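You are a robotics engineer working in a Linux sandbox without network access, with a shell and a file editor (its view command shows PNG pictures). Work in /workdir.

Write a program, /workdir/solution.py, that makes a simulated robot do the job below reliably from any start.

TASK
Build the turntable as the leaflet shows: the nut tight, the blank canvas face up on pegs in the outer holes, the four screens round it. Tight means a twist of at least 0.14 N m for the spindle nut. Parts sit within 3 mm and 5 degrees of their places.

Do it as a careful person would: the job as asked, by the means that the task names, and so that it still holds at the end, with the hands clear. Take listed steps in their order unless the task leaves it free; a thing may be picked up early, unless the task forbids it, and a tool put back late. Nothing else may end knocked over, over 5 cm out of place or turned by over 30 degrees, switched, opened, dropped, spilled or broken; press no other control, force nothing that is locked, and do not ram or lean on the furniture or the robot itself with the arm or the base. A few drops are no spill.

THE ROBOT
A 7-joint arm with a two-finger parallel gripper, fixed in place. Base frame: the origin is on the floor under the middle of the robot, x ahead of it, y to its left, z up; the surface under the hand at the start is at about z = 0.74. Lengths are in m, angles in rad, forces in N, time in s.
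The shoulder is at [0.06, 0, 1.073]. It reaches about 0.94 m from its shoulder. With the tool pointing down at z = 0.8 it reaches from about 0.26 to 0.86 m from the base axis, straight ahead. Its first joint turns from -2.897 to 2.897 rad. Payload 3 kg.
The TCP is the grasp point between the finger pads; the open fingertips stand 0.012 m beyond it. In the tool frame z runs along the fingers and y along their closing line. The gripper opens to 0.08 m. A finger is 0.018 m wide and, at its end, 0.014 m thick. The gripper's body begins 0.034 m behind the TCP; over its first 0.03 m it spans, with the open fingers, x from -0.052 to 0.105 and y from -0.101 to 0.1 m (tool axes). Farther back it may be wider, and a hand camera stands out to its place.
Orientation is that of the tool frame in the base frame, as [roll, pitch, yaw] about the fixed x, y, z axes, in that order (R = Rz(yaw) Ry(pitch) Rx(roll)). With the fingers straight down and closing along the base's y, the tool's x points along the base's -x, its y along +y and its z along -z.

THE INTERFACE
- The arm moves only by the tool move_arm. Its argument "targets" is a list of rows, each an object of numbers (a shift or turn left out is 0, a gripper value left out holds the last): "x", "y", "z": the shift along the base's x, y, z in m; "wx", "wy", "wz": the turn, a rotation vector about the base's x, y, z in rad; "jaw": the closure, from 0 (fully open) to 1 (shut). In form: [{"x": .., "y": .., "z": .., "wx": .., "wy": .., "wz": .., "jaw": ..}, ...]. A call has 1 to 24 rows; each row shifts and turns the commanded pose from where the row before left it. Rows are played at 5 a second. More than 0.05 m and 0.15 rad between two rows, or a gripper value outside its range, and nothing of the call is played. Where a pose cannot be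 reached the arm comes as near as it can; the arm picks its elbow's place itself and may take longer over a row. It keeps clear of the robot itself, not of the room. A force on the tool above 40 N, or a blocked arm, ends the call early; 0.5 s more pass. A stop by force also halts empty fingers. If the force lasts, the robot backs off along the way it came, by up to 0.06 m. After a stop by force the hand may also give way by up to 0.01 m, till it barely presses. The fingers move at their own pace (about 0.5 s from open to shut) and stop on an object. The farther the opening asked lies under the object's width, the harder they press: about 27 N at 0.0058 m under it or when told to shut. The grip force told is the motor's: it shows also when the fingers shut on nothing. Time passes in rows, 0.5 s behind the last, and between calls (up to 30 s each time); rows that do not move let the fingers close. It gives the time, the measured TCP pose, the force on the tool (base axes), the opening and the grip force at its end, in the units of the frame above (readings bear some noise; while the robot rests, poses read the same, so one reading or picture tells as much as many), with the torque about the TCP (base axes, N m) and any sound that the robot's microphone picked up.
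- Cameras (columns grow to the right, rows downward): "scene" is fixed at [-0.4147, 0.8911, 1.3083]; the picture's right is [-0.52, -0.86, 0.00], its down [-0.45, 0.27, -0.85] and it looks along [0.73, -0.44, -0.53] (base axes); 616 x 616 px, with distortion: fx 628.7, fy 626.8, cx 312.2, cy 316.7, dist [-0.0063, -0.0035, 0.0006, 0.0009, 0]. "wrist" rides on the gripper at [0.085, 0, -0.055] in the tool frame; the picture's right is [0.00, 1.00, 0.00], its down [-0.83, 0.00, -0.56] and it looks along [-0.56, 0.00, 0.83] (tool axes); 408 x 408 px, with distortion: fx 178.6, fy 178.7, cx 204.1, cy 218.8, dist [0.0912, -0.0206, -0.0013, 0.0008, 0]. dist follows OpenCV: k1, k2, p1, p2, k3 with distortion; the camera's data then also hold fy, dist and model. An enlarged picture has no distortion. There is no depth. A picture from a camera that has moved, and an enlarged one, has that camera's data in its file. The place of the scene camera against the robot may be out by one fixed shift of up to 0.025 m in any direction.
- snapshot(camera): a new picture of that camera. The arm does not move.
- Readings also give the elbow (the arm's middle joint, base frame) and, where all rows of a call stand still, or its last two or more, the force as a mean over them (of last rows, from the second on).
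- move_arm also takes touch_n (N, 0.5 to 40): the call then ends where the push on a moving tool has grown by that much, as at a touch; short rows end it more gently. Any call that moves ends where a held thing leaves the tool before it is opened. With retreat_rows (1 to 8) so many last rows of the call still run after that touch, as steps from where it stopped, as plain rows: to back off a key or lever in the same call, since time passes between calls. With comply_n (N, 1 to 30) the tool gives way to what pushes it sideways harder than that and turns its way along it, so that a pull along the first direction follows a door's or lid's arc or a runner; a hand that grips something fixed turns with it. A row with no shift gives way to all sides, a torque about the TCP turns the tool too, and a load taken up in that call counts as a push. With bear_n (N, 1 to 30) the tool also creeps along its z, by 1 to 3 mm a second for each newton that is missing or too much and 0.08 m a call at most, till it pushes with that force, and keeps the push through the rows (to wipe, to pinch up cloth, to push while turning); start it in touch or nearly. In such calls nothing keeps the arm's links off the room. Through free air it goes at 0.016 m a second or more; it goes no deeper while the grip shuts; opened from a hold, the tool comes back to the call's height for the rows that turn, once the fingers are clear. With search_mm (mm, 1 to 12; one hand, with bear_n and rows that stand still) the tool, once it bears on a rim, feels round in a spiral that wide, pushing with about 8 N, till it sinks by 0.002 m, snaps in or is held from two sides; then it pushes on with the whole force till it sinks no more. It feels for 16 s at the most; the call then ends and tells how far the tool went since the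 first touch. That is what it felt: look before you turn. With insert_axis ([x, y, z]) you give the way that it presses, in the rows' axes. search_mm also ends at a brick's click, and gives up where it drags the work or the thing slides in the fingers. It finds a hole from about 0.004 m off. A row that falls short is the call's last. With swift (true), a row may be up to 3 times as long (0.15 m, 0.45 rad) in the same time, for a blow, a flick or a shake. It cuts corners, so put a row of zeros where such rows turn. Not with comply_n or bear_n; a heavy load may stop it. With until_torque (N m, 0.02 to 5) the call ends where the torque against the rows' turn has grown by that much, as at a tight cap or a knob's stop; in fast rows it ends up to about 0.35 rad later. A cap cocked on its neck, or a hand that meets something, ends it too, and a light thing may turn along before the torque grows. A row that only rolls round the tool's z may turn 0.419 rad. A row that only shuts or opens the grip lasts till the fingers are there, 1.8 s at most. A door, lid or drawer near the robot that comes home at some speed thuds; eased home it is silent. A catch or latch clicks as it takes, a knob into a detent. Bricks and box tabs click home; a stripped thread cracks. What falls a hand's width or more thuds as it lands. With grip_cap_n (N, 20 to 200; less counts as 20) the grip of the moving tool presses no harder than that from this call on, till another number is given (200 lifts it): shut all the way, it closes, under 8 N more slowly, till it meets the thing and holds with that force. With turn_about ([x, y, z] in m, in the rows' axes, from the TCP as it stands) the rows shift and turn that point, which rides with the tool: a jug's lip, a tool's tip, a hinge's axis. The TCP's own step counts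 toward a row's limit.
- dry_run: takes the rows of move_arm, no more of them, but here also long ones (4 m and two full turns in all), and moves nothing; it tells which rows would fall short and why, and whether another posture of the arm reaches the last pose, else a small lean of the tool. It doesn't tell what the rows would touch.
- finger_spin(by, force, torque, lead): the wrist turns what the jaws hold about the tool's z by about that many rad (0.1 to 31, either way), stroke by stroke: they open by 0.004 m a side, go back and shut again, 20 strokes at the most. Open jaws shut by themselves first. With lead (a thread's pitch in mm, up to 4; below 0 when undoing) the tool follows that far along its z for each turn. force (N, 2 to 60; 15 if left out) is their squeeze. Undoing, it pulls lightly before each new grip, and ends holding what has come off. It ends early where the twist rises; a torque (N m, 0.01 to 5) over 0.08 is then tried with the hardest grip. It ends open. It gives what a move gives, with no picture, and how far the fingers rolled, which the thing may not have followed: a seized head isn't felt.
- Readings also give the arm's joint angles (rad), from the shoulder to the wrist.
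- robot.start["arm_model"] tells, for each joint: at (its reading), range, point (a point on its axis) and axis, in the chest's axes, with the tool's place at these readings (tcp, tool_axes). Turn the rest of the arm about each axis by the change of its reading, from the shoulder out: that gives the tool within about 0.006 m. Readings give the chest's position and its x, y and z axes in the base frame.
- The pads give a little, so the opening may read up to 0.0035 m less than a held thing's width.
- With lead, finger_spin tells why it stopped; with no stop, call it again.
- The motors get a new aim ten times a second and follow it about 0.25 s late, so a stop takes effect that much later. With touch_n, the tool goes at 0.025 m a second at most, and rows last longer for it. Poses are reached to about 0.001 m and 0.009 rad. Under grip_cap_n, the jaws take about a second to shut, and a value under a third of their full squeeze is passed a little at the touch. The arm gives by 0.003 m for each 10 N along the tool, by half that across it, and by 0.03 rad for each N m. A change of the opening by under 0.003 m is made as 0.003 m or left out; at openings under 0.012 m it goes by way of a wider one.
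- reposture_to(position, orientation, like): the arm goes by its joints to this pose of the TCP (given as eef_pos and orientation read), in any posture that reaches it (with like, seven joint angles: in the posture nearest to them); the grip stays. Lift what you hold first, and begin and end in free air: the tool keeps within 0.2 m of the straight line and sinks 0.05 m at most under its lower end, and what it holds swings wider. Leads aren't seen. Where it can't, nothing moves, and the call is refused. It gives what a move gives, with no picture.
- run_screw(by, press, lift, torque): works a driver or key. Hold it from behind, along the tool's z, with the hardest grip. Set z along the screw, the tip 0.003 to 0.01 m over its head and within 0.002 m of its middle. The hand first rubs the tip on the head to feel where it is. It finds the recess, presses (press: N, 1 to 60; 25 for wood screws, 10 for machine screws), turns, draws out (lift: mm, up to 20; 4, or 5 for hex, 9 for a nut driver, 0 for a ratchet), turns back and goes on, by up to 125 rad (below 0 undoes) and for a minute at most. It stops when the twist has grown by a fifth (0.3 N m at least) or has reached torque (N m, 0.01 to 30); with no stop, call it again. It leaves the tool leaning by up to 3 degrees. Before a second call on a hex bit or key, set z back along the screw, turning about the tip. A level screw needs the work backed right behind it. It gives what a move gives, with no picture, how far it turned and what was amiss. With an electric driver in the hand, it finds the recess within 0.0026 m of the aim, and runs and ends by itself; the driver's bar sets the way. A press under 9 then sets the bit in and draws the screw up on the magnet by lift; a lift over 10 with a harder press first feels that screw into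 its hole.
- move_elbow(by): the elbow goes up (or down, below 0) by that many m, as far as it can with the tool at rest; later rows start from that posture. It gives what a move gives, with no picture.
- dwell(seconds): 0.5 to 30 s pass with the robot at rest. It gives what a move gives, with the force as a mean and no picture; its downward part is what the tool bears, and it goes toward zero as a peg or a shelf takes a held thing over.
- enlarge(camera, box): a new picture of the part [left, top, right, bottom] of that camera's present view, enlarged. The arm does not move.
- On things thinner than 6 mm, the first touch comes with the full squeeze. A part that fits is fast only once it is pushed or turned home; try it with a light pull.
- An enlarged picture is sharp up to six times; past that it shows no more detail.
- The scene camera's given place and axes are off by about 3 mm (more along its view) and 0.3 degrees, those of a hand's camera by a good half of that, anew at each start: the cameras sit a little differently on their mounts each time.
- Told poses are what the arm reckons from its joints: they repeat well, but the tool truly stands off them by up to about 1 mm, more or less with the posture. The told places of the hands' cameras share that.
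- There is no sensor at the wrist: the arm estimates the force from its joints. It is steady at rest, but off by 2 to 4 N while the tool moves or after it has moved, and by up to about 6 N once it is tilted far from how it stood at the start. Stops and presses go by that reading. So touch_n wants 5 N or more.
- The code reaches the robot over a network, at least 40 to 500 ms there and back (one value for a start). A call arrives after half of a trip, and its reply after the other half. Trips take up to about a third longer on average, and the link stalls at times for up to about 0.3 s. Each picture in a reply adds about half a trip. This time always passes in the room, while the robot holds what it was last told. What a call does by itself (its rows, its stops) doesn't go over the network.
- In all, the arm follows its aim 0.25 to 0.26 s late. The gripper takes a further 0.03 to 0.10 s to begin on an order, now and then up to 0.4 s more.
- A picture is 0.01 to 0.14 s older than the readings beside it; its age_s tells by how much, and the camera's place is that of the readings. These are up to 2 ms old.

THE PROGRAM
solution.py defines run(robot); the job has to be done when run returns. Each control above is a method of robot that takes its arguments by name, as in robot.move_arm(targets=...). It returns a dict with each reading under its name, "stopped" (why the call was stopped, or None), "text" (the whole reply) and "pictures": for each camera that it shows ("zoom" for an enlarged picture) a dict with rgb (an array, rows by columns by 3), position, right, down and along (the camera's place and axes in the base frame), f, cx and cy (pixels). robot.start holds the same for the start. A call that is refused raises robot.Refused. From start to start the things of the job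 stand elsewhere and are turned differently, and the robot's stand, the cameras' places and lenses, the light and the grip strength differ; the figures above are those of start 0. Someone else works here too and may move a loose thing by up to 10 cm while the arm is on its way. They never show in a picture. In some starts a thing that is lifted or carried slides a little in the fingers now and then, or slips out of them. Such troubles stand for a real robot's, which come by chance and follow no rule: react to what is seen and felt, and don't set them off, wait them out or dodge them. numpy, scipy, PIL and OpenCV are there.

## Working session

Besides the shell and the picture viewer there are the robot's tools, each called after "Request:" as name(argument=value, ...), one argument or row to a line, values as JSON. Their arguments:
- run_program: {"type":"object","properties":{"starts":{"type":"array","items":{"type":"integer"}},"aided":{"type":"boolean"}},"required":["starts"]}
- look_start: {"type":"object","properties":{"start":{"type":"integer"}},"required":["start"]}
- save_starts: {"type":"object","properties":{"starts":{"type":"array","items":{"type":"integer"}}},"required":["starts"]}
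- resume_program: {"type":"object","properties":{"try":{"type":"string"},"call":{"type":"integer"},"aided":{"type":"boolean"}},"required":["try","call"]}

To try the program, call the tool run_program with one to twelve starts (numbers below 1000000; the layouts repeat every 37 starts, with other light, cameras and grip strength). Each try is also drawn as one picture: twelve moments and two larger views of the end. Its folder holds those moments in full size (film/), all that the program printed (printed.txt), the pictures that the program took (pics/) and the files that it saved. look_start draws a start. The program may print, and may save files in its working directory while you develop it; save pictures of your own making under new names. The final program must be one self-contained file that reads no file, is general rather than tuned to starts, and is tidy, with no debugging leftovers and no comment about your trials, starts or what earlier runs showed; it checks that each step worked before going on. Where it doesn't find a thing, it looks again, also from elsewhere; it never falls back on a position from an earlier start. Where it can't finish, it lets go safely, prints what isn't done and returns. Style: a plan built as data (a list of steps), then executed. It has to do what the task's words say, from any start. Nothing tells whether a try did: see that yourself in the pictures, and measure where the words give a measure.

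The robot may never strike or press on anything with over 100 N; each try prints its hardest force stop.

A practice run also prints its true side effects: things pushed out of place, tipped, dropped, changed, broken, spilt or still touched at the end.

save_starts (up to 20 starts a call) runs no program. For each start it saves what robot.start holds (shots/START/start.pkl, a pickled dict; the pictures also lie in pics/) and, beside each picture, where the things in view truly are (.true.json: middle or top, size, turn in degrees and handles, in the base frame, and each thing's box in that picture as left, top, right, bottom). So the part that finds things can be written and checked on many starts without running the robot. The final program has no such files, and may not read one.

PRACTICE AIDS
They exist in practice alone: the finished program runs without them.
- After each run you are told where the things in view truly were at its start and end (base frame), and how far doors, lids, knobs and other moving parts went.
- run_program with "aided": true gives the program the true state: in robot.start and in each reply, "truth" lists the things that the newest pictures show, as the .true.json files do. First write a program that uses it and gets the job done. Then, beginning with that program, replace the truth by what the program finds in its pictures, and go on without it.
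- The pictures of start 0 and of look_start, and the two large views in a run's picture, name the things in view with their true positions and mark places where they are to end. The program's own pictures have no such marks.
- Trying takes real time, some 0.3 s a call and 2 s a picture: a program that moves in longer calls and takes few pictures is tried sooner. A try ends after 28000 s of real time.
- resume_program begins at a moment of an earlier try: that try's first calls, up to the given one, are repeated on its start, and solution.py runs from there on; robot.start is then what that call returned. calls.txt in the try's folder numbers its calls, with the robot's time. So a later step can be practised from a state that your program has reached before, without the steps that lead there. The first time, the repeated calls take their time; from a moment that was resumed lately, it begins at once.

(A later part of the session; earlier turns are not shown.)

```bash
cd /workdir; cat src/c_pictures.py src/d_finding.py
```

```text
# ---------------------------------------------------------------- pictures and fits

@dataclass(eq=False)
class Thing:
    name: str
    shape: Shape
    pose: np.ndarray


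def camera_pose(data):
    return from_axes(data["right"], data["down"], data["along"], data["position"])


class Picture:
    """An undistorted wrist picture with the tool's pose and the camera's mounting error."""

    def __init__(self, data, mount, opening, error):
        self.rgb = np.float32(data["rgb"])
        self.f, self.centre = data["f"], np.array([data["cx"], data["cy"]]) - 0.5
        self.tool, self.mount, self.opening = camera_pose(data) @ inv(mount), mount, opening
        self.correct(error)
        self.held, self._tensors = [], {}

    def correct(self, error):
        self.camera = self.tool @ error @ self.mount
        self.eye = at(self.camera)

    def hand(self):
        fingers = [Thing("finger", shape, self.tool @ shift(y=side * self.opening / 2)) for side, shape in FINGERS.items()]
        return [Thing("palm", PALM, self.tool), *fingers]

    def project(self, points):
        local = (points - self.eye) @ self.camera[:3, :3]
        return self.centre + self.f * local[..., :2] / np.maximum(local[..., 2:], 1e-4)

    def on_level(self, pixels, z):
        rays = np.c_[(pixels - self.centre) / self.f, np.ones(len(pixels))] @ self.camera[:3, :3].T
        return self.eye + rays * ((z - self.eye[2]) / np.minimum(rays[:, 2:], -1e-3))

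    def holds(self, pixels, margin=2):
        return ((pixels >= margin) & (pixels <= len(self.rgb) - 1 - margin)).all(-1)

    def sees(self, points, things=(), hand=True):
        seen = self.holds(self.project(points))
        for thing in [*self.hand() * hand, *self.held, *things]:
            back, left = inv(thing.pose), np.flatnonzero(seen)
            seen[left] = ~thing.shape.hides(carry(back, points[left]), carry(back, self.eye))
        return seen

    def motion(self, points, frame):
        """Pixels moved by the points for a small shift and turn along the axes of frame."""
        axes = frame[:3, :3].T
        ways = np.concatenate([np.broadcast_to(axes, (len(points), 3, 3)),
                               np.cross(axes, (points - at(frame))[:, None])], 1)
        return (self.project(points[:, None] + 1e-5 * ways) - self.project(points)[:, None]) / 1e-5

    def tensor(self, blur):
        """Edge strength by direction (cosine and sine of twice its angle), 1 for a clear edge."""
        if blur not in self._tensors:
            smooth = cv2.GaussianBlur(self.rgb, (0, 0), 1.0)
            gx, gy = (cv2.Sobel(smooth, -1, *d, scale=1 / 8) for d in ((1, 0), (0, 1)))
            parts = np.dstack([(gx * gx - gy * gy).sum(2), 2 * (gx * gy).sum(2), (gx * gx + gy * gy).sum(2)])
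            floor = 8 * np.percentile(parts[..., 2], 40) + 1.0
            local = cv2.GaussianBlur(parts[..., 2], (0, 0), 1.5)
            strength = parts[..., :2] / (0.6 * parts[..., 2] + 0.4 * local + floor)[..., None]
            self._tensors[blur] = cv2.GaussianBlur(strength, (0, 0), blur) * max(1, blur / 1.6)
        return self._tensors[blur]


def sample(image, pixels):
    pixels = np.float32(pixels)
    return cv2.remap(image, pixels[..., 0], pixels[..., 1], cv2.INTER_LINEAR, borderMode=cv2.BORDER_REPLICATE)


def outline(thing, picture, others=(), spacing=4, hand=True):
    """The visible edge points of a thing, and the edges' normals in the picture."""
    shape = thing.shape
    to_eye = carry(inv(thing.pose), picture.eye) - shape.points
    front_a, front_b = (to_eye * shape.faces_a).sum(1) > 0, (to_eye * shape.faces_b).sum(1) > 0
    index = np.flatnonzero((front_a != front_b) | (front_a & shape.sharp))
    points = carry(thing.pose, shape.points[index])
    pixels = picture.project(points)
    along = unit(picture.project(carry(thing.pose, shape.points[index] + 1e-4 * shape.runs[index])) - pixels)
    keep = np.flatnonzero(picture.holds(pixels))
    keep = keep[picture.sees(points[keep], [thing, *others], hand)]
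    cells = np.c_[pixels[keep] // spacing, np.abs(along[keep, 0]) > 0.7]
    keep = keep[np.unique(cells, axis=0, return_index=True)[1]]
    return points[keep], along[keep, ::-1] * (1, -1)


def edge_offsets(picture, points, normals, reach):
    """How far along its normal the nearest clear edge lies from each point, and its weight."""
    steps = np.arange(-reach - 2, reach + 2.1, 0.5)
    lines = picture.project(points)[:, None] + steps[:, None] * normals[:, None]
    aside = (normals[:, ::-1] * (1, -1))[:, None]
    profile = sum(sample(picture.rgb, lines + k * aside) for k in (-1.5, -0.5, 0.5, 1.5)) / 4
    profile = cv2.GaussianBlur(profile, (9, 1), 1.4)
    slope = np.linalg.norm(profile[:, 2:] - profile[:, :-2], axis=2)
    steps, before, middle, after = steps[2:-2], slope[:, :-2], slope[:, 1:-1], slope[:, 2:]
    clear = middle ** 2 / (middle ** 2 + (2.5 * np.percentile(slope, 30) + 1) ** 2)
    merit = (middle >= before) * (middle > after) * clear * middle ** 0.5 * np.exp(-(steps / reach) ** 2)
    best = np.arange(len(points)), merit.argmax(1)
    bend = np.minimum(before[best] - 2 * middle[best] + after[best], -1e-6)
    offsets = steps[best[1]] + 0.25 * np.clip((before[best] - after[best]) / bend, -2, 2)
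    return offsets, clear[best] ** 2 * (merit[best] > 0)


def measure(thing, picture, frame, reach, others=(), hand=True):
    """Equations that tie a small move of the thing to the edges near its outline."""
    points, normals = outline(thing, picture, others, hand=hand)
    if not len(points):
        return []
    rows = (picture.motion(points, frame) * normals[:, None]).sum(2)
    return [(rows, *edge_offsets(picture, points, normals, reach))]


def scan(thing, pictures, moves, frame, others=(), blur=2.0, hand=True):
    """The share of the outline that lies on edges, for each small move (six numbers in frame)."""
    total, count = np.zeros(len(moves)), 0
    for picture in pictures:
        points, normals = outline(thing, picture, others, 4 + 2 * blur, hand)
        if len(points):
            pixels = picture.project(points) + np.tensordot(moves, picture.motion(points, frame), (1, 1))
            doubled = np.c_[normals[:, 0] ** 2 - normals[:, 1] ** 2, 2 * normals[:, 0] * normals[:, 1]]
            total += ((sample(picture.tensor(blur), pixels) * doubled).sum(2) * picture.holds(pixels, 0)).sum(1)
            count += len(points)
    return total / max(count, 1)


def solve(rows, offsets, weights, spread, strayed, tolerance):
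    """A robust least-squares step, held back by the expected spread of each unknown."""
    step = np.zeros(len(spread))
    for scale in (2.0, 1.4, 1.0, 1.0):
        agree = weights / (1 + ((offsets - rows @ step) / (scale * tolerance)) ** 2) ** 2
        scaled = rows * spread
        normal = scaled.T @ (scaled * agree[:, None]) / 4 + np.eye(len(spread))
        step = spread * np.linalg.solve(normal, scaled.T @ (agree * offsets) / 4 - strayed / spread)
    return step


def fit(thing, pictures, spread, others=(), axes=None, reaches=(6, 4, 3, 2, 2)):
    """Moves the thing onto its edges in the pictures; returns the share of them that agree.

    spread tells how far it may be off along and about the axes (those of the base by default).
    """
    spread, strayed, share = np.maximum(spread, 1e-7), np.zeros(6), 0.0
    for reach in reaches:
        frame = moved_to(np.eye(4) if axes is None else axes, at(thing.pose))
        found = sum((measure(thing, picture, frame, reach, others) for picture in pictures), [])
        if not found:
            return 0.0
        rows, offsets, weights = map(np.concatenate, zip(*found))
        step = solve(rows, offsets, weights, spread, strayed, reach / 2)
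        strayed += step
        thing.pose = frame @ twist(step) @ inv(frame) @ thing.pose
        share = np.mean(weights * (np.abs(offsets - rows @ step) < 1.5))
    return share


def camera_error(pictures):
    """The camera's mounting error in the tool's frame, from pictures of the fingers."""
    for picture in pictures:
        picture.correct(np.eye(4))
    frame, spread = shift(z=3 * MM), np.r_[[2 * MM] * 3, [0.002] * 3]
    moves = np.c_[grid(*[np.arange(-6, 6.1, 0.6) * MM] * 3), np.zeros((21 ** 3, 3))]
    scores = sum(scan(finger, [p], moves, p.tool, blur=3, hand=False) for p in pictures for finger in p.hand()[1:])
    strayed, steps = np.zeros(6), moves[scores.argmax()]
    hand = np.eye(4)
    for reach in (8, 6, 4, 3, 2, 2):
        strayed += steps
        hand = frame @ twist(steps) @ inv(frame) @ hand
        found = []
        for picture in pictures:
            picture.correct(inv(hand))
            for finger in picture.hand()[1:]:
                found += measure(finger, picture, picture.tool @ frame, reach, hand=False)
        rows, offsets, weights = map(np.concatenate, zip(*found))
        steps = solve(rows, offsets, weights, spread, strayed, reach / 2)
    return inv(hand), np.mean(weights * (np.abs(offsets) < 1.5))


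# ---------------------------------------------------------------- finding things

# Ranges of purpleness, warmth and brightness (logarithms), all counted from the table's.
COLOURS = {
    "table": ((-0.09, 0.06), (-0.15, 0.3), (-0.8, 0.5)),
    "white": ((0.07, 0.35), (-0.25, 0.15), (0.03, 3)),
    "paper": ((0.09, 0.35), (-0.15, 0.25), (-0.3, 3)),
    "glass": ((0.04, 0.2), (-0.4, 0.1), (-0.7, 0.0)),
    "grey": ((0.14, 0.45), (-0.3, 0.05), (-1.5, -0.25)),
    "black": ((0.05, 0.5), (-0.25, 0.3), (-5, -0.6)),
    "blue": ((0.1, 1.2), (-3, -0.5), (-3, 1)),
    "wood": ((-0.15, 0.35), (0.45, 1.15), (-2.5, 0.1)),
    "yellow": ((-4, -0.15), (0.7, 5), (-1.2, 1)),
    "brass": ((-3, -0.1), (0.3, 3), (-2, 1)),
    "orange": ((0.1, 0.9), (1.0, 3), (-2, 1)),
    "red": ((0.6, 3), (0.6, 3), (-3, 1)),
}
LYING = turn(y=np.pi / 2)


@dataclass(eq=False)
class Kind:
    """What a thing looks like: period is the turn that leaves it looking the same, 0 if it is round."""
    shape: Shape
    colour: str
    period: float
    level: float
    foot: float = 0.0


KINDS = {
    "base": Kind(BASE, "grey", np.pi / 2, 14 * MM),
    "canvas": Kind(CANVAS, "white", np.pi / 2, 17 * MM, 50 * MM),
    "leaflet": Kind(LEAFLET, "paper", 2 * np.pi, 0.0),
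    "holder": Kind(HOLDER, "wood", np.pi, 10 * MM),
    "rack": Kind(RACK, "glass", np.pi, 50 * MM, 6 * MM),
    "screen": Kind(SCREEN, "glass", np.pi, 50 * MM, 6 * MM),
    "yellow arm": Kind(YELLOW, "yellow", np.pi, 12 * MM),
    "orange arm": Kind(ORANGE, "orange", np.pi, 12 * MM),
    "hub": Kind(HUB, "blue", np.pi / 2, 14 * MM),
    "slide ring": Kind(RING, "white", 0, 10 * MM),
    "nut": Kind(NUT, "red", 0, 12 * MM),
    "collar": Kind(COLLAR, "brass", 0, 7 * MM),
    "peg": Kind(PEG, "black", 0, -3 * MM, 23 * MM),
}


def kind_of(name):
    return KINDS[name.rstrip(" 1234")]


def lies(thing):
    return abs(thing.pose[2, 2]) < 0.6


def distance(thing, point):
    return np.linalg.norm(carry(thing.pose, thing.shape.skin) - point, axis=1).min()


def leeway(thing):
    """How far a thing that rests on something may be off."""
    if thing.shape is SCREEN:
        return np.r_[3 * MM, 2 * MM, 0.5 * MM, 0.015, 0, 0.01]
    return np.r_[5 * MM, 5 * MM, 0.5 * MM, 0, 0, 0.1 * bool(kind_of(thing.name).period or lies(thing))]


def resting_poses(kind, place, known):
    """The ways in which a thing may rest at a place."""
    if kind.shape is HUB:
        return [place @ turn(z=yaw) for yaw in np.arange(0, kind.period, 6 * DEG)]
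    if kind.shape is not PEG:
        return [place]
    for holder in (t for t in known if t.shape is HOLDER):
        for hole in carry(holder.pose, HOLDER_HOLES):
            if np.linalg.norm((hole - at(place))[:2]) < 14 * MM:
                return [shift(*hole + 10 * MM * UP)]
    return [place, *[place @ flat(0, 0, -11 * MM, yaw) @ LYING for yaw in np.arange(0, np.pi, np.pi / 10)]]


def search_steps(thing, pictures, within, blur):
    pixel = min((np.linalg.norm(at(thing.pose) - p.eye) / p.f for p in pictures), default=1)
    return np.linspace(-within, within, 2 * min(int(within / (pixel * blur)) + 1, 20) + 1)


def snap(thing, pictures, others=(), within=6 * MM, turning=0.0, blur=2.0):
    """Moves the thing over the table to where its outline meets most edges."""
    steps = search_steps(thing, pictures, within, blur)
    x, y, yaw = grid(steps, steps, np.linspace(-turning, turning, 7 if turning else 1)).T
    moves, frame = np.c_[x, y, 0 * x, 0 * x, 0 * x, yaw], shift(*at(thing.pose))
    scores = scan(thing, pictures, moves, frame, others, blur)
    thing.pose = frame @ twist(moves[scores.argmax()]) @ inv(frame) @ thing.pose
    return scores.max()


def agreement(thing, picture):
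    """How much of the thing's outline lies right on edges; a short outline counts for little."""
    points, normals = outline(thing, picture, spacing=2)
    if not len(points):
        return 0.0
    offsets, weights = edge_offsets(picture, points, normals, 3)
    return (weights * np.exp(-1.5 * offsets ** 2)).sum() / (len(points) + 200)


def find_in_hand(thing, picture):
    """Moves a held thing to where it has slid between the pads; returns the share of edges that agree."""
    pads, expected, guesses = picture.tool @ shift(z=3 * MM), thing.pose, []
    across, along = grid(search_steps(thing, [picture], 10 * MM, 3), np.linspace(-3, 3, 7) * MM).T
    moves = np.outer(across, np.eye(6)[0]) + np.outer(along, np.eye(6)[2])

    def likelihood(pose):
        slide = untwist(inv(pads) @ pose @ inv(expected) @ pads)
        return 1 - 0.4 * abs(slide[4]) - 4 * np.linalg.norm(slide[:3])

    for depth, angle in grid(np.arange(-6, 25, 6) * MM, np.arange(-24, 25, 3) * DEG):
        guess = Thing(thing.name, thing.shape, pads @ shift(z=depth) @ turn(y=angle) @ inv(pads) @ expected)
        scores = scan(guess, [picture], moves, pads, blur=2.5)
        guess.pose = pads @ twist(moves[scores.argmax()]) @ inv(pads) @ guess.pose
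        guesses.append((scores.max() * likelihood(guess.pose), guess))
    results, spread = [], np.array([20 * MM, MM, 20 * MM, 0.02, 0.3, 0.02])
    for _, guess in sorted(guesses, key=lambda entry: -entry[0])[:14]:
        share = fit(guess, [picture], spread, axes=pads, reaches=(6, 5, 4, 3, 2, 2))
        results.append((agreement(guess, picture) * likelihood(guess.pose), share, guess.pose))
    _, share, thing.pose = max(results, key=lambda result: result[0])
    return share


def turn_cone_right(peg, pictures, others=()):
    """A peg's cone is black and its pin bright; turns it end for end if it was taken the other way."""
    ends = []
    for end in (1, -1):
        points = carry(peg.pose, grid((-1.5, 0, 1.5), (-1.5, 0, 1.5), (13 * end, 15 * end, 17 * end)) * MM)
        body = Thing("body", PEG_BODY, peg.pose)
        shades = [sample(p.rgb, p.project(points)[None])[0, p.sees(points, [body, *others]), 1]
                  / sample(p.rgb, p.project(carry(peg.pose, PEG_BODY.skin * 0.7))[None])[0, :, 1].mean() for p in pictures]
        ends.append(np.mean(np.r_[np.concatenate(shades), [1.5] * 4]))
    if ends[0] > ends[1]:
        peg.pose = peg.pose @ turn(x=np.pi)


def fill(mask, pixels, value=1):
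    cv2.fillConvexPoly(mask, cv2.convexHull(np.int32(np.clip(pixels, -1e5, 1e5) * 16)), value, shift=4)


class Survey:
    """Pictures of the table from above, and the search for things in them."""
    CELL, CORNER, SIZE = 3 * MM, np.array([-0.4, -0.8]), (480, 630)

    def __init__(self, pictures):
        mix = np.float32([(1, 1, 0), (-2, 0, 1), (1, -1, 0)])
        shades = [np.log(cv2.GaussianBlur(p.rgb, (0, 0), 0.8) + 3) @ mix for p in pictures]
        pixels = np.concatenate([cv2.blur(shade, (5, 5))[::8, ::8].reshape(-1, 3) for shade in shades])
        low, high = np.percentile(pixels[:, 0], (3, 13))
        table = np.median(pixels[(pixels[:, 0] > low) & (pixels[:, 0] < high)], axis=0)
        self.shades = {}
        for picture, shade in zip(pictures, shades):
            bare = (np.abs(shade[..., :2] - table[:2]) < (0.05, 0.2)).all(2)
            if bare.mean() > 0.03:
                self.shades[picture] = shade - np.float32([*table[:2], np.median(shade[bare, 2])])
        bare = cv2.morphologyEx(np.uint8(self.plan_view("table", TABLE) > 0.5), cv2.MORPH_OPEN, np.ones((7, 7)))
        if not bare.any():
            raise Trouble("the table is not in sight")
        self.table = np.zeros(self.SIZE, np.uint8)
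        fill(self.table, cv2.findNonZero(bare))

    @staticmethod
    def likeness(shade, colour):
        low, high = np.float32(COLOURS[colour]).T
        a, b, c = cv2.split(np.clip(np.minimum(shade - low, high - shade) * np.float32([25, 10, 7]) + 0.5, 0, 1))
        return a * b * c

    def plan_view(self, colour, z, known=()):
        """How well each cell of the level z has the colour, where no known thing covers it."""
        total = np.zeros((*self.SIZE, 2), np.float32)
        for picture, shade in self.shades.items():
            lens = np.array([(picture.f, 0, picture.centre[0]), (0, picture.f, picture.centre[1]), (0, 0, 1)])
            cells = np.transpose([(0, self.CELL, 0), (self.CELL, 0, 0), np.r_[self.CORNER, z] - picture.eye])
            free = np.ones(shade.shape[:2], np.float32)
            for thing in known:
                for solid in thing.shape.solids:
                    fill(free, picture.project(carry(thing.pose, solid)), 0)
            free = cv2.erode(free, np.ones((5, 5)))
            total += cv2.warpPerspective(cv2.blur(np.dstack([self.likeness(shade, colour) * free, free]), (3, 3)),
                                         lens @ picture.camera[:3, :3].T @ cells, self.SIZE[::-1],
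                                         flags=cv2.INTER_LINEAR | cv2.WARP_INVERSE_MAP)
        return total[..., 0] / np.maximum(total[..., 1], 0.8)

    def places(self, kind, known, count):
        """The poses at which the kind's colour fills its footprint best."""
        view = self.plan_view(kind.colour, TABLE + kind.foot + kind.level, known)
        half = int(np.linalg.norm(kind.shape.corners[:, :2], axis=1).max() / self.CELL) + 4
        yaws, scores = np.arange(0, kind.period or 1e-3, 5 * DEG), []
        if kind.shape is LEAFLET:
            yaws = np.arange(-135, 46, 5) * DEG
        for yaw in yaws:
            inside = np.zeros((2 * half + 1, 2 * half + 1), np.float32)
            fill(inside, carry(turn(z=yaw), kind.shape.corners)[:, 1::-1] / self.CELL + half)
            around = cv2.dilate(inside, np.ones((7, 7))) - inside
            scores.append(cv2.filter2D(view, -1, inside / inside.sum() - 0.6 * around / around.sum()))
        best, poses = np.max(scores, axis=0) * self.table, []
        while len(poses) < count and best.max() > 0.08:
            i, j = np.unravel_index(best.argmax(), best.shape)
            yaw = yaws[np.argmax([score[i, j] for score in scores])]
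            poses.append(flat(*self.CORNER + self.CELL * np.array([i, j]), TABLE + kind.foot, yaw))
            cv2.circle(best, (int(j), int(i)), max(6, half // 2), 0, -1)
        return poses

    def showing(self, thing):
        points = carry(thing.pose, thing.shape.skin[::7])
        return [p for p in self.shades if p.holds(p.project(points)).mean() > 0.1]

    def colour_share(self, thing, colour, others):
        """The share of the thing's visible skin that has the colour."""
        points, shares = carry(thing.pose, thing.shape.skin[::1 + len(thing.shape.skin) // 600]), [[0.0] * 10]
        for picture in self.showing(thing):
            likeness = self.likeness(sample(self.shades[picture], picture.project(points)[None]), colour)[0]
            shares.append(likeness[picture.sees(points, [thing, *others], hand=False)])
        return np.concatenate(shares).mean()

    def settle(self, name, kind, place, known):
        """The thing that fits the pictures best at a place, and how well it does."""
        guesses = [Thing(name, kind.shape, pose) for pose in resting_poses(kind, place, known)]
        pictures = self.showing(guesses[0])
        near = [t for t in known if distance(t, at(place)) < 0.1]
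        if kind.shape in (LEAFLET, RACK):
            snap(guesses[0], pictures, near, 40 * MM, 9 * DEG, blur=4)
        scores = [snap(thing, pictures, near, 9 * MM, 3 * DEG * (len(guesses) == 1)) for thing in guesses]
        results = []
        for k in np.argsort(scores)[::-1][:3]:
            thing = guesses[k]
            share = fit(thing, pictures, leeway(thing), near, reaches=(4, 3, 2, 2))
            if kind.shape is PEG and lies(thing):
                turn_cone_right(thing, pictures, near)
            results.append((share * self.colour_share(thing, kind.colour, near) ** 0.5, thing))
        return max(results, key=lambda result: result[0])

    def find(self, name, known):
        """The thing of that name, apart from the known ones, or None."""
        kind = kind_of(name)
        covering = [t for t in known if t.shape is not (HOLDER if kind.shape is PEG else BASE)]
        results = [self.settle(name, kind, place, known) for place in self.places(kind, covering, 3)]
        results = [(merit, thing) for merit, thing in results if not any(
            t.shape is thing.shape and np.linalg.norm(at(t.pose) - at(thing.pose)) < 18 * MM for t in known)]
        merit, thing = max(results, key=lambda result: result[0], default=(0, None))
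        return thing if merit > 0.15 else None

    def free_spots(self, things, shoulder):
        """Places on the table within easy reach, those with most room round them first."""
        free = self.table.copy()
        for thing in things:
            fill(free, (carry(thing.pose, thing.shape.corners)[:, 1::-1] - self.CORNER[::-1]) / self.CELL, 0)
        room = np.minimum(cv2.distanceTransform(free, cv2.DIST_L2, 5) * self.CELL, 0.12).ravel()
        points = self.CORNER + self.CELL * grid(*map(np.arange, self.SIZE))
        radius = np.linalg.norm(points - shoulder[:2], axis=1)
        room *= (radius > 0.33) & (radius < 0.72)
        while room.max() > 0.035:
            yield points[room.argmax()]
            room[np.linalg.norm(points - points[room.argmax()], axis=1) < 0.06] = 0

    def on_table(self, points):
        cells = np.clip(np.int32((points[:, :2] - self.CORNER) / self.CELL), 0, np.subtract(self.SIZE, 1))
        return cv2.erode(self.table, np.ones((9, 9)))[tuple(cells.T)].all()
```

```bash
cd /workdir; cat src/e_arm.py src/f_planning.py
```

```text
# ---------------------------------------------------------------- the arm

class Chain:
    """The arm's kinematics, for many postures at a time."""

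    def __init__(self, start):
        model, chest = start["arm_model"], from_axes(*start["chest axes"], start["chest position"])
        self.zero, (self.low, self.high) = np.array(model["at"]), np.transpose(model["range"])
        self.points, self.axes = carry(chest, model["point"]), unit(model["axis"] @ chest[:3, :3].T)
        self.home = chest @ from_axes(*model["tool_axes"], model["tcp"])
        self.skew = np.array([np.cross(np.eye(3), axis) for axis in self.axes])
        self.shoulder = self.points[0]

    def forward(self, q):
        """The tool's poses, and a point and the axis of each joint."""
        angle = (np.atleast_2d(q) - self.zero)[..., None, None]
        links = np.tile(np.eye(4), (len(angle), 7, 1, 1))
        links[..., :3, :3] += np.sin(angle) * self.skew + (1 - np.cos(angle)) * (self.skew @ self.skew)
        links[..., :3, 3] = self.points - (links[..., :3, :3] @ self.points[..., None])[..., 0]
        for k in range(1, 7):
            links[:, k] = links[:, k - 1] @ links[:, k]
        points = (links[..., :3, :3] @ self.points[..., None])[..., 0] + links[..., :3, 3]
        return links[:, -1] @ self.home, points, (links[..., :3, :3] @ self.axes[..., None])[..., 0]

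    def strain(self, q):
        """Grows near the joints' limits, with the arm stretched and with the elbow swung out."""
        off = (2 * q - self.low - self.high) / (self.high - self.low)
        return (off ** 8).sum(-1) * 2 + 0.25 * q[..., 2] ** 2 + 3 * np.maximum(0.95 - q[..., 3], 0) ** 2

    def solve(self, targets, seeds, rounds=40, relax=True):
        """Postures that reach the targets, found from the seeds; rows of NaN where there is none."""
        q = np.array(seeds, float, ndmin=2)
        targets = np.broadcast_to(targets, (len(q), 4, 4))
        for k in range(rounds):
            tool, points, axes = self.forward(q)
            wrong = Rotation.from_matrix(targets[:, :3, :3] @ tool[:, :3, :3].transpose(0, 2, 1)).as_rotvec()
            error = np.c_[targets[:, :3, 3] - tool[:, :3, 3], 0.3 * wrong]
            ways = np.concatenate([np.cross(axes, tool[:, None, :3, 3] - points), 0.3 * axes], 2)
            back = ways @ np.linalg.inv(ways.transpose(0, 2, 1) @ ways + 2e-4 * np.eye(6))
            step = (back @ error[..., None])[..., 0]
            if relax and k < rounds - 8:
                ease = np.clip((self.strain(q)[:, None] - self.strain(q[:, None] + 0.01 * np.eye(7))) * 25, -0.2, 0.2)
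                step += ease - (back @ (ease[:, None] @ ways).transpose(0, 2, 1))[..., 0]
            step *= np.minimum(1, 0.4 / (np.abs(step).max(1, keepdims=True) + 1e-9))
            q = np.clip(q + step, self.low + 0.07, self.high - 0.07)
        q[(np.linalg.norm(error, axis=1) > 0.5 * MM) | (q[:, 3] < 0.6)] = np.nan
        return q

    def postures(self, target, near):
        """The different postures that reach the target, the easiest first."""
        wrist = carry(target, (0, 0, -0.2)) - self.shoulder
        facing = np.arctan2(wrist[1], wrist[0])
        seeds = [(facing, 0.3, 0, 1.9, roll, 1.3, spin) for roll in (-1.6, 0, 1.6) for spin in (-2.9, -0.8, 1.3)]
        q = self.solve(target, [near, *seeds])
        q = q[~np.isnan(q[:, 0]) & (np.abs(q[:, 2]) < 1.3)]
        q = q[np.argsort(self.strain(q) + 0.03 * np.abs(q - near).sum(1))]
        return [a for k, a in enumerate(q) if all(np.abs(a - b).max() > 0.6 for b in q[:k])]


def tool_pose(reply):
    T = shift(*reply["eef_pos"])
    T[:3, :3] = Rotation.from_euler("xyz", reply["orientation"]).as_matrix()
    return T


def row(a, b, share=1.0):
    """The row that leads a share of the way from pose a to pose b."""
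    step = share * np.r_[at(b) - at(a), untwist(b @ inv(a))[3:]]
    return dict(zip(("x", "y", "z", "wx", "wy", "wz"), step.tolist()))


def closure(opening):
    return float(np.clip(1 - opening / 0.08, 0, 1))


class Arm:
    """Moves and pictures; every move starts from the measured pose."""

    def __init__(self, robot):
        self.robot, self.chain, self.reply = robot, Chain(robot.start), robot.start
        self.tool = tool_pose(robot.start)
        self.lens = robot.snapshot(camera="wrist")["pictures"]["wrist"]
        self.mount, self.error = inv(self.tool) @ camera_pose(self.lens), np.eye(4)

    @property
    def joints(self):
        return np.array(self.reply["joint angles"])

    @property
    def width(self):
        return self.reply["width"]

    def note(self, reply):
        self.reply, self.tool = reply, tool_pose(reply)
        return reply["stopped"]

    def play(self, rows, **options):
        """Plays rows; tells why they were cut short, if they were."""
        for first in range(0, len(rows), 24):
            stopped = self.note(self.robot.move_arm(targets=rows[first:first + 24], **options))
            if stopped:
                return stopped
        return None

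    def rows(self, poses, speed):
        """Rows that lead from the present pose through the poses, in straight lines."""
        rows = []
        for a, b in zip([self.tool, *poses], poses):
            length = max(np.linalg.norm(at(b) - at(a)), np.linalg.norm(untwist(b @ inv(a))[3:]) / 3)
            count = 1 + int(length * 5 / speed)
            rows += [row(a, b, 1 / count)] * count
        return rows

    def move(self, *poses, speed=0.12, **options):
        return self.play([*self.rows(poses, speed), {}], **options)

    def follow(self, way, **options):
        """Moves through (pose, opening) pairs that lie close together, with the jaws in step."""
        poses = [self.tool, *[pose for pose, _ in way]]
        rows = [{**row(a, b), "jaw": closure(opening)} for a, (b, opening) in zip(poses, way)]
        stopped = self.play([*rows, {}], **options)
        if stopped:
            raise Trouble("the hand was " + stopped)

    def go(self, target, within=3 * MM, **options):
        """Moves through free air to the target, and takes out what the joints' friction leaves."""
        for _ in range(5):
            off = untwist(inv(self.tool) @ target)
            if np.linalg.norm(off[:3]) < within and np.linalg.norm(off[3:]) < 0.003 + 6 * within:
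                return
            slight = np.linalg.norm(off[:3]) < 1.5 * MM and np.linalg.norm(off[3:]) < 0.015
            stopped = self.move(self.tool @ twist(0.6 * off) if slight else target, **options)
            if stopped:
                raise Trouble("the hand was " + stopped)
        if np.linalg.norm(at(self.tool) - at(target)) > max(within, 4 * MM):
            raise Trouble("the hand does not get to its place")

    def swing(self, posture):
        """Goes to the posture along a straight line in the joints' space."""
        start = self.joints
        for share in np.linspace(0, 1, 2 + int(np.abs(posture - start).max() / 1.2))[1:]:
            q = start + share * (posture - start)
            T = self.chain.forward(q)[0][0]
            try:
                stopped = self.note(self.robot.reposture_to(
                    position=at(T).tolist(), orientation=Rotation.from_matrix(T[:3, :3]).as_euler("xyz").tolist(),
                    like=q.tolist()))
            except self.robot.Refused:
                between = self.chain.forward(np.linspace(self.joints, q, 9)[1:])[0]
                stopped = self.move(*between, speed=0.2)
            if stopped:
                raise Trouble("the arm was " + stopped)

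    def jaws(self, opening, **options):
        self.play([{"jaw": closure(opening)}] * 2, **options)

    def crop(self, middle, size):
        """An enlarged picture of a square of the wrist camera's view."""
        full = len(self.lens["rgb"])
        size = int(np.clip(size, full / 6, full))
        left, top = np.clip(np.subtract(middle, size / 2), 0, full - size).astype(int).tolist()
        reply = self.robot.enlarge(camera="wrist", box=[left, top, left + size, top + size])
        picture = Picture(reply["pictures"]["zoom"], self.mount, self.width, self.error)
        self.tool = picture.tool
        return picture

    def picture(self, points, margin=8 * MM):
        """A picture, enlarged as far as it still shows the points."""
        local = carry(inv(self.tool @ self.error @ self.mount), (np.reshape(points, (-1, 1, 3))
                      + margin * np.r_[np.eye(3), -np.eye(3)]).reshape(-1, 3))
        rays = np.clip(local[:, :2] / np.maximum(local[:, 2:], 1e-3), -1.3, 1.3)
        squared = (rays ** 2).sum(1, keepdims=True)
        bend = 1 + self.lens["dist"][0] * squared + self.lens["dist"][1] * squared ** 2
        pixels = np.clip(self.lens["f"] * rays * bend + (self.lens["cx"], self.lens["cy"]), 0, len(self.lens["rgb"]))
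        return self.crop((pixels.min(0) + pixels.max(0)) / 2, np.ptp(pixels, axis=0).max())

    def finger_pictures(self):
        pictures = []
        for opening in (0.03, 0.08):
            self.jaws(opening)
            self.play([{}])
            pictures += [self.picture(carry(self.tool, (0, side * (opening / 2 + 0.006), 0.002)), 0.02) for side in (-1, 1)]
        return pictures

    def tiles(self):
        """Enlarged pictures that together show all in front of the fingers."""
        third = len(self.lens["rgb"]) / 3
        return [self.crop(middle, third) for middle in grid((0.5, 1.5, 2.5), (0.5, 1.4)) * third]


# ---------------------------------------------------------------- planning

# Boxes round the hand in the tool's frame, mirrored in y; those of a finger count from its pad.
JAW = np.array([[(-9.5, 9.5), (0, 14.5), (-6, 12)], [(-9.5, 9.5), (7, 20), (-12.5, -7)],
                [(-10.5, 10.5), (10, 27), (-34, -12.5)]]) * MM
BODY = np.array([[(-33, 33), (0, 103), (-128, -33)], [(-53, -32), (0, 20), (-82, -34)],
                 [(32, 60), (0, 14), (-128, -62)], [(60, 117), (0, 22), (-97, -54)],
                 [(82, 103), (0, 22), (-60, -44)]]) * MM
RISE = np.outer((0, 6, 14, 26, 45, 70), UP) * MM
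HOVER = 0.1


@dataclass(eq=False)
class Grip:
    """The tool's pose in a thing's frame, the jaws' openings on it and round it, and its drawback."""
    pose: np.ndarray
    width: float
    opening: float
    cost: float = 0.0


@dataclass(eq=False)
class Stance:
    """One way for the arm to hold a thing at a pose; posture is that above it."""
    cost: float
    pose: np.ndarray
    posture: np.ndarray
    goal: int


def low_grip(lean, x=0.0, clear=2 * MM):
    """The tool's pose with the lowest corner of its pads just clear of a thing's underside."""
    height = clear + 12 * MM * np.cos(lean) + 9.5 * MM * abs(np.sin(lean))
    return pointing_down((x - 3 * MM * np.sin(lean), 0, height), 0, lean)


def peg_grip(lean):
    """Keeps the pads clear of the arm when the peg is seated, and of the table when it lies."""
    c, s = abs(np.cos(lean)), abs(np.sin(lean))
    aside = 12 * s + 9.5 * c - 10 if s > 0.6 else 3 * s
    return pointing_down(np.array([-np.sign(lean) * aside, 0, 12 * c + 9.5 * s - 7.3]) * MM, 0, lean)


def screen_grip(lean, past):
    """Off the middle of the top edge, so far that the camera looks down past the screen's end."""
    return pointing_down(np.array([101 * np.cos(33 * DEG - lean) - 116 - past, 0, 95]) * MM, 0, lean)


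def grips_for(thing):
    leans = np.array([0, 12, -12, 22, -22, 32, -42]) * DEG
    if thing.shape is PEG:
        leans = np.r_[leans, np.array([45, 50, -62, -68, 70, 90, -90]) * DEG]
        poses = [(peg_grip(a), abs(a) * 2) for a in leans]
    elif thing.shape in (YELLOW, ORANGE):
        poses = [(low_grip(a, x * MM), abs(a) * 3 + abs(x + 30) / 60) for a in leans for x in (-42, 42, -66, 66)]
    elif thing.shape is HUB:
        poses = [(turn(z=yaw * DEG) @ low_grip(a, clear=7 * MM), abs(a) * 3) for a in leans for yaw in range(0, 90, 15)]
    elif thing.shape is SCREEN:
        grips = [Grip(screen_grip(a * DEG, past), 3 * MM, 11 * MM, abs(a) / 15 + past / 12)
                 for a in (0, 8, -8, 16, -16) for past in (15, 35, 55)]
        return sorted(grips, key=lambda grip: grip.cost)
    else:
        poses = [(low_grip(a, clear=(3 if thing.shape is NUT else 2) * MM), abs(a) * 3) for a in leans]
    width = np.ptp(thing.shape.corners[:, 1])
    grips = [Grip(pose, width, width + room * MM, cost + extra) for pose, cost in poses for room, extra in ((12, 0), (6, 1.2))]
    return sorted(grips, key=lambda grip: grip.cost)


def turns_of(thing):
    """The turns about its own axis that leave a thing as it is."""
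    period = kind_of(thing.name).period
    return [turn(z=yaw) for yaw in np.arange(0, 2 * np.pi - 0.01, period or 15 * DEG)]


class Room:
    """What the arm has to keep clear of."""

    def __init__(self, chain, things):
        self.chain = chain
        self.cloud = np.concatenate([np.zeros((1, 3)), *[carry(t.pose, t.shape.skin) for t in things]])
        self.tree = cKDTree(self.cloud)

    def hand_gaps(self, tools, width, opening, sweep=RISE):
        """For each pose, the gaps of the hand's boxes to things and to the table, while it sweeps."""
        boxes = np.r_[JAW + np.array([(0, 0), (width / 2, opening / 2), (0, 0)]), BODY]
        corners = np.concatenate([grid(x, (-y[1], y[1]), z) for x, y, z in boxes])
        low, high = np.float32(boxes).transpose(2, 0, 1)[:, :, :, None]
        gaps = []
        for tool in tools:
            lowest = carry(tool, corners)[:, 2].reshape(len(boxes), -1).min(1) - TABLE
            near = self.cloud[self.tree.query_ball_point(carry(tool, (0.02, 0, -0.06)), 0.16)] if lowest.min() > 0 else []
            local = np.float32(carry(inv(tool), (np.reshape(near, (-1, 1, 3)) - sweep).reshape(-1, 3)))
            local[:, 1] = np.abs(local[:, 1])
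            local = local[(local[:, 2] < 0.03) & ((local[:, 2] < -0.015) | (np.abs(local[:, 0]) < 0.03))].T.copy()
            outside = np.maximum(np.maximum(low - local, local - high), 0)
            gap = np.sqrt((outside ** 2).sum(1).min(1, initial=1))
            gaps.append(np.minimum(gap, np.where((lowest > MM) & (np.arange(len(boxes)) == 0), 1, lowest)))
        return np.array(gaps)

    def link_gaps(self, postures):
        """For each posture, the gap that wrist and forearm leave."""
        tools, points, _ = self.chain.forward(postures)
        line = np.stack([*[tools[:, :3, 3] - back * tools[:, :3, 2] for back in (0.14, 0.22)], points[:, 5], points[:, 3]], 1)
        balls = np.concatenate([line[:, :-1] + s * np.diff(line, axis=1) for s in np.arange(0, 1, 0.2)], 1)
        return (np.minimum(self.tree.query(balls)[0], balls[..., 2] - TABLE) - np.tile((50, 60, 65), 5) * MM).min(1)

    def passes(self, postures, opening, load):
        """Whether the arm can go through the postures with its load (points in the tool's frame)."""
        tools = self.chain.forward(postures)[0]
        points = np.concatenate([carry(tool, load) for tool in tools])
        gaps = (self.tree.query(points)[0], points[:, 2] - TABLE, self.link_gaps(postures),
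                self.hand_gaps(tools, 0, opening, RISE[:1]))
        return min(gap.min(initial=1) for gap in gaps) > 18 * MM

    def reach(self, tools, near):
        """What it costs to pass through the poses, and the posture at the first of them."""
        for q in self.chain.postures(tools[-1], near):
            way = self.chain.solve(np.array(tools), [q] * len(tools), relax=False)
            if not np.isnan(way).any() and np.abs(way - q).max() < 0.9 and self.link_gaps(way).min() > 5 * MM:
                return self.chain.strain(way).max() + 0.1 * np.abs(way[0] - near).sum(), way[0]
        return np.inf, None

    def stance(self, goals, turns, grip, near, sweep=RISE, limit=np.inf):
        """The best way to hold a thing at one of the goals, if one costs less than the limit."""
        poses = [goal @ T for goal in goals for T in turns]
        costs = crowding(self.hand_gaps([pose @ grip.pose for pose in poses], grip.width, grip.opening, sweep))
        best = None
        for k in np.argsort(costs, kind="stable"):
            if costs[k] < limit:
                tool = poses[k] @ grip.pose
                cost, posture = self.reach([shift(z=HOVER) @ tool, tool], near)
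                if costs[k] + cost < limit:
                    best, limit = Stance(costs[k] + cost, poses[k], posture, k // len(turns)), costs[k] + cost - 0.25
        return best

    def way_out(self, thing):
        """The slide that frees a thing from under a neighbour before it is lifted."""
        if thing.shape is SCREEN:
            return np.zeros(3)
        skin = carry(thing.pose, thing.shape.skin)
        above = cKDTree(self.cloud[self.cloud[:, 2] > skin[:, 2].min() + 2 * MM])
        slides = [np.zeros(3)] + [carry(turn(z=a * DEG), (far * MM, 0, 0)) for far in (5, 10, 15) for a in range(0, 360, 30)]
        gaps = np.array([above.query(skin + slide + RISE[:, None], distance_upper_bound=6 * MM)[0].min() for slide in slides])
        merit = np.minimum(gaps, 6 * MM) - np.linalg.norm(slides, axis=1) / 4 - (gaps < 3 * MM)
        return slides[merit.argmax() if gaps[0] < 3 * MM <= gaps.max() else 0]

    def transfer(self, thing, goals, near, grips=None):
        """The best grip for taking a thing to one of the goals, with the stances at both ends."""
        turns, best, limit = turns_of(thing), None, 30.0
        sweep = np.r_[RISE, RISE + self.way_out(thing)]
        sweep = np.unique(sweep, axis=0)
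        for grip in grips or grips_for(thing):
            if grip.cost < limit:
                take = self.stance([thing.pose], turns, grip, near, sweep, limit - grip.cost)
                put = take and self.stance(goals, turns, grip, take.posture, RISE, limit - grip.cost - take.cost)
                if put:
                    best, limit = (grip, take, put), grip.cost + take.cost + put.cost - 0.5
        return best


def crowding(gaps):
    """A cost for each row of gaps: 0 where there is room, infinite where the hand does not fit."""
    return np.where(gaps.min(-1) < 1.2 * MM, np.inf, (np.maximum(0, 1 - gaps / (9 * MM)) ** 3 * 6).sum(-1))
```

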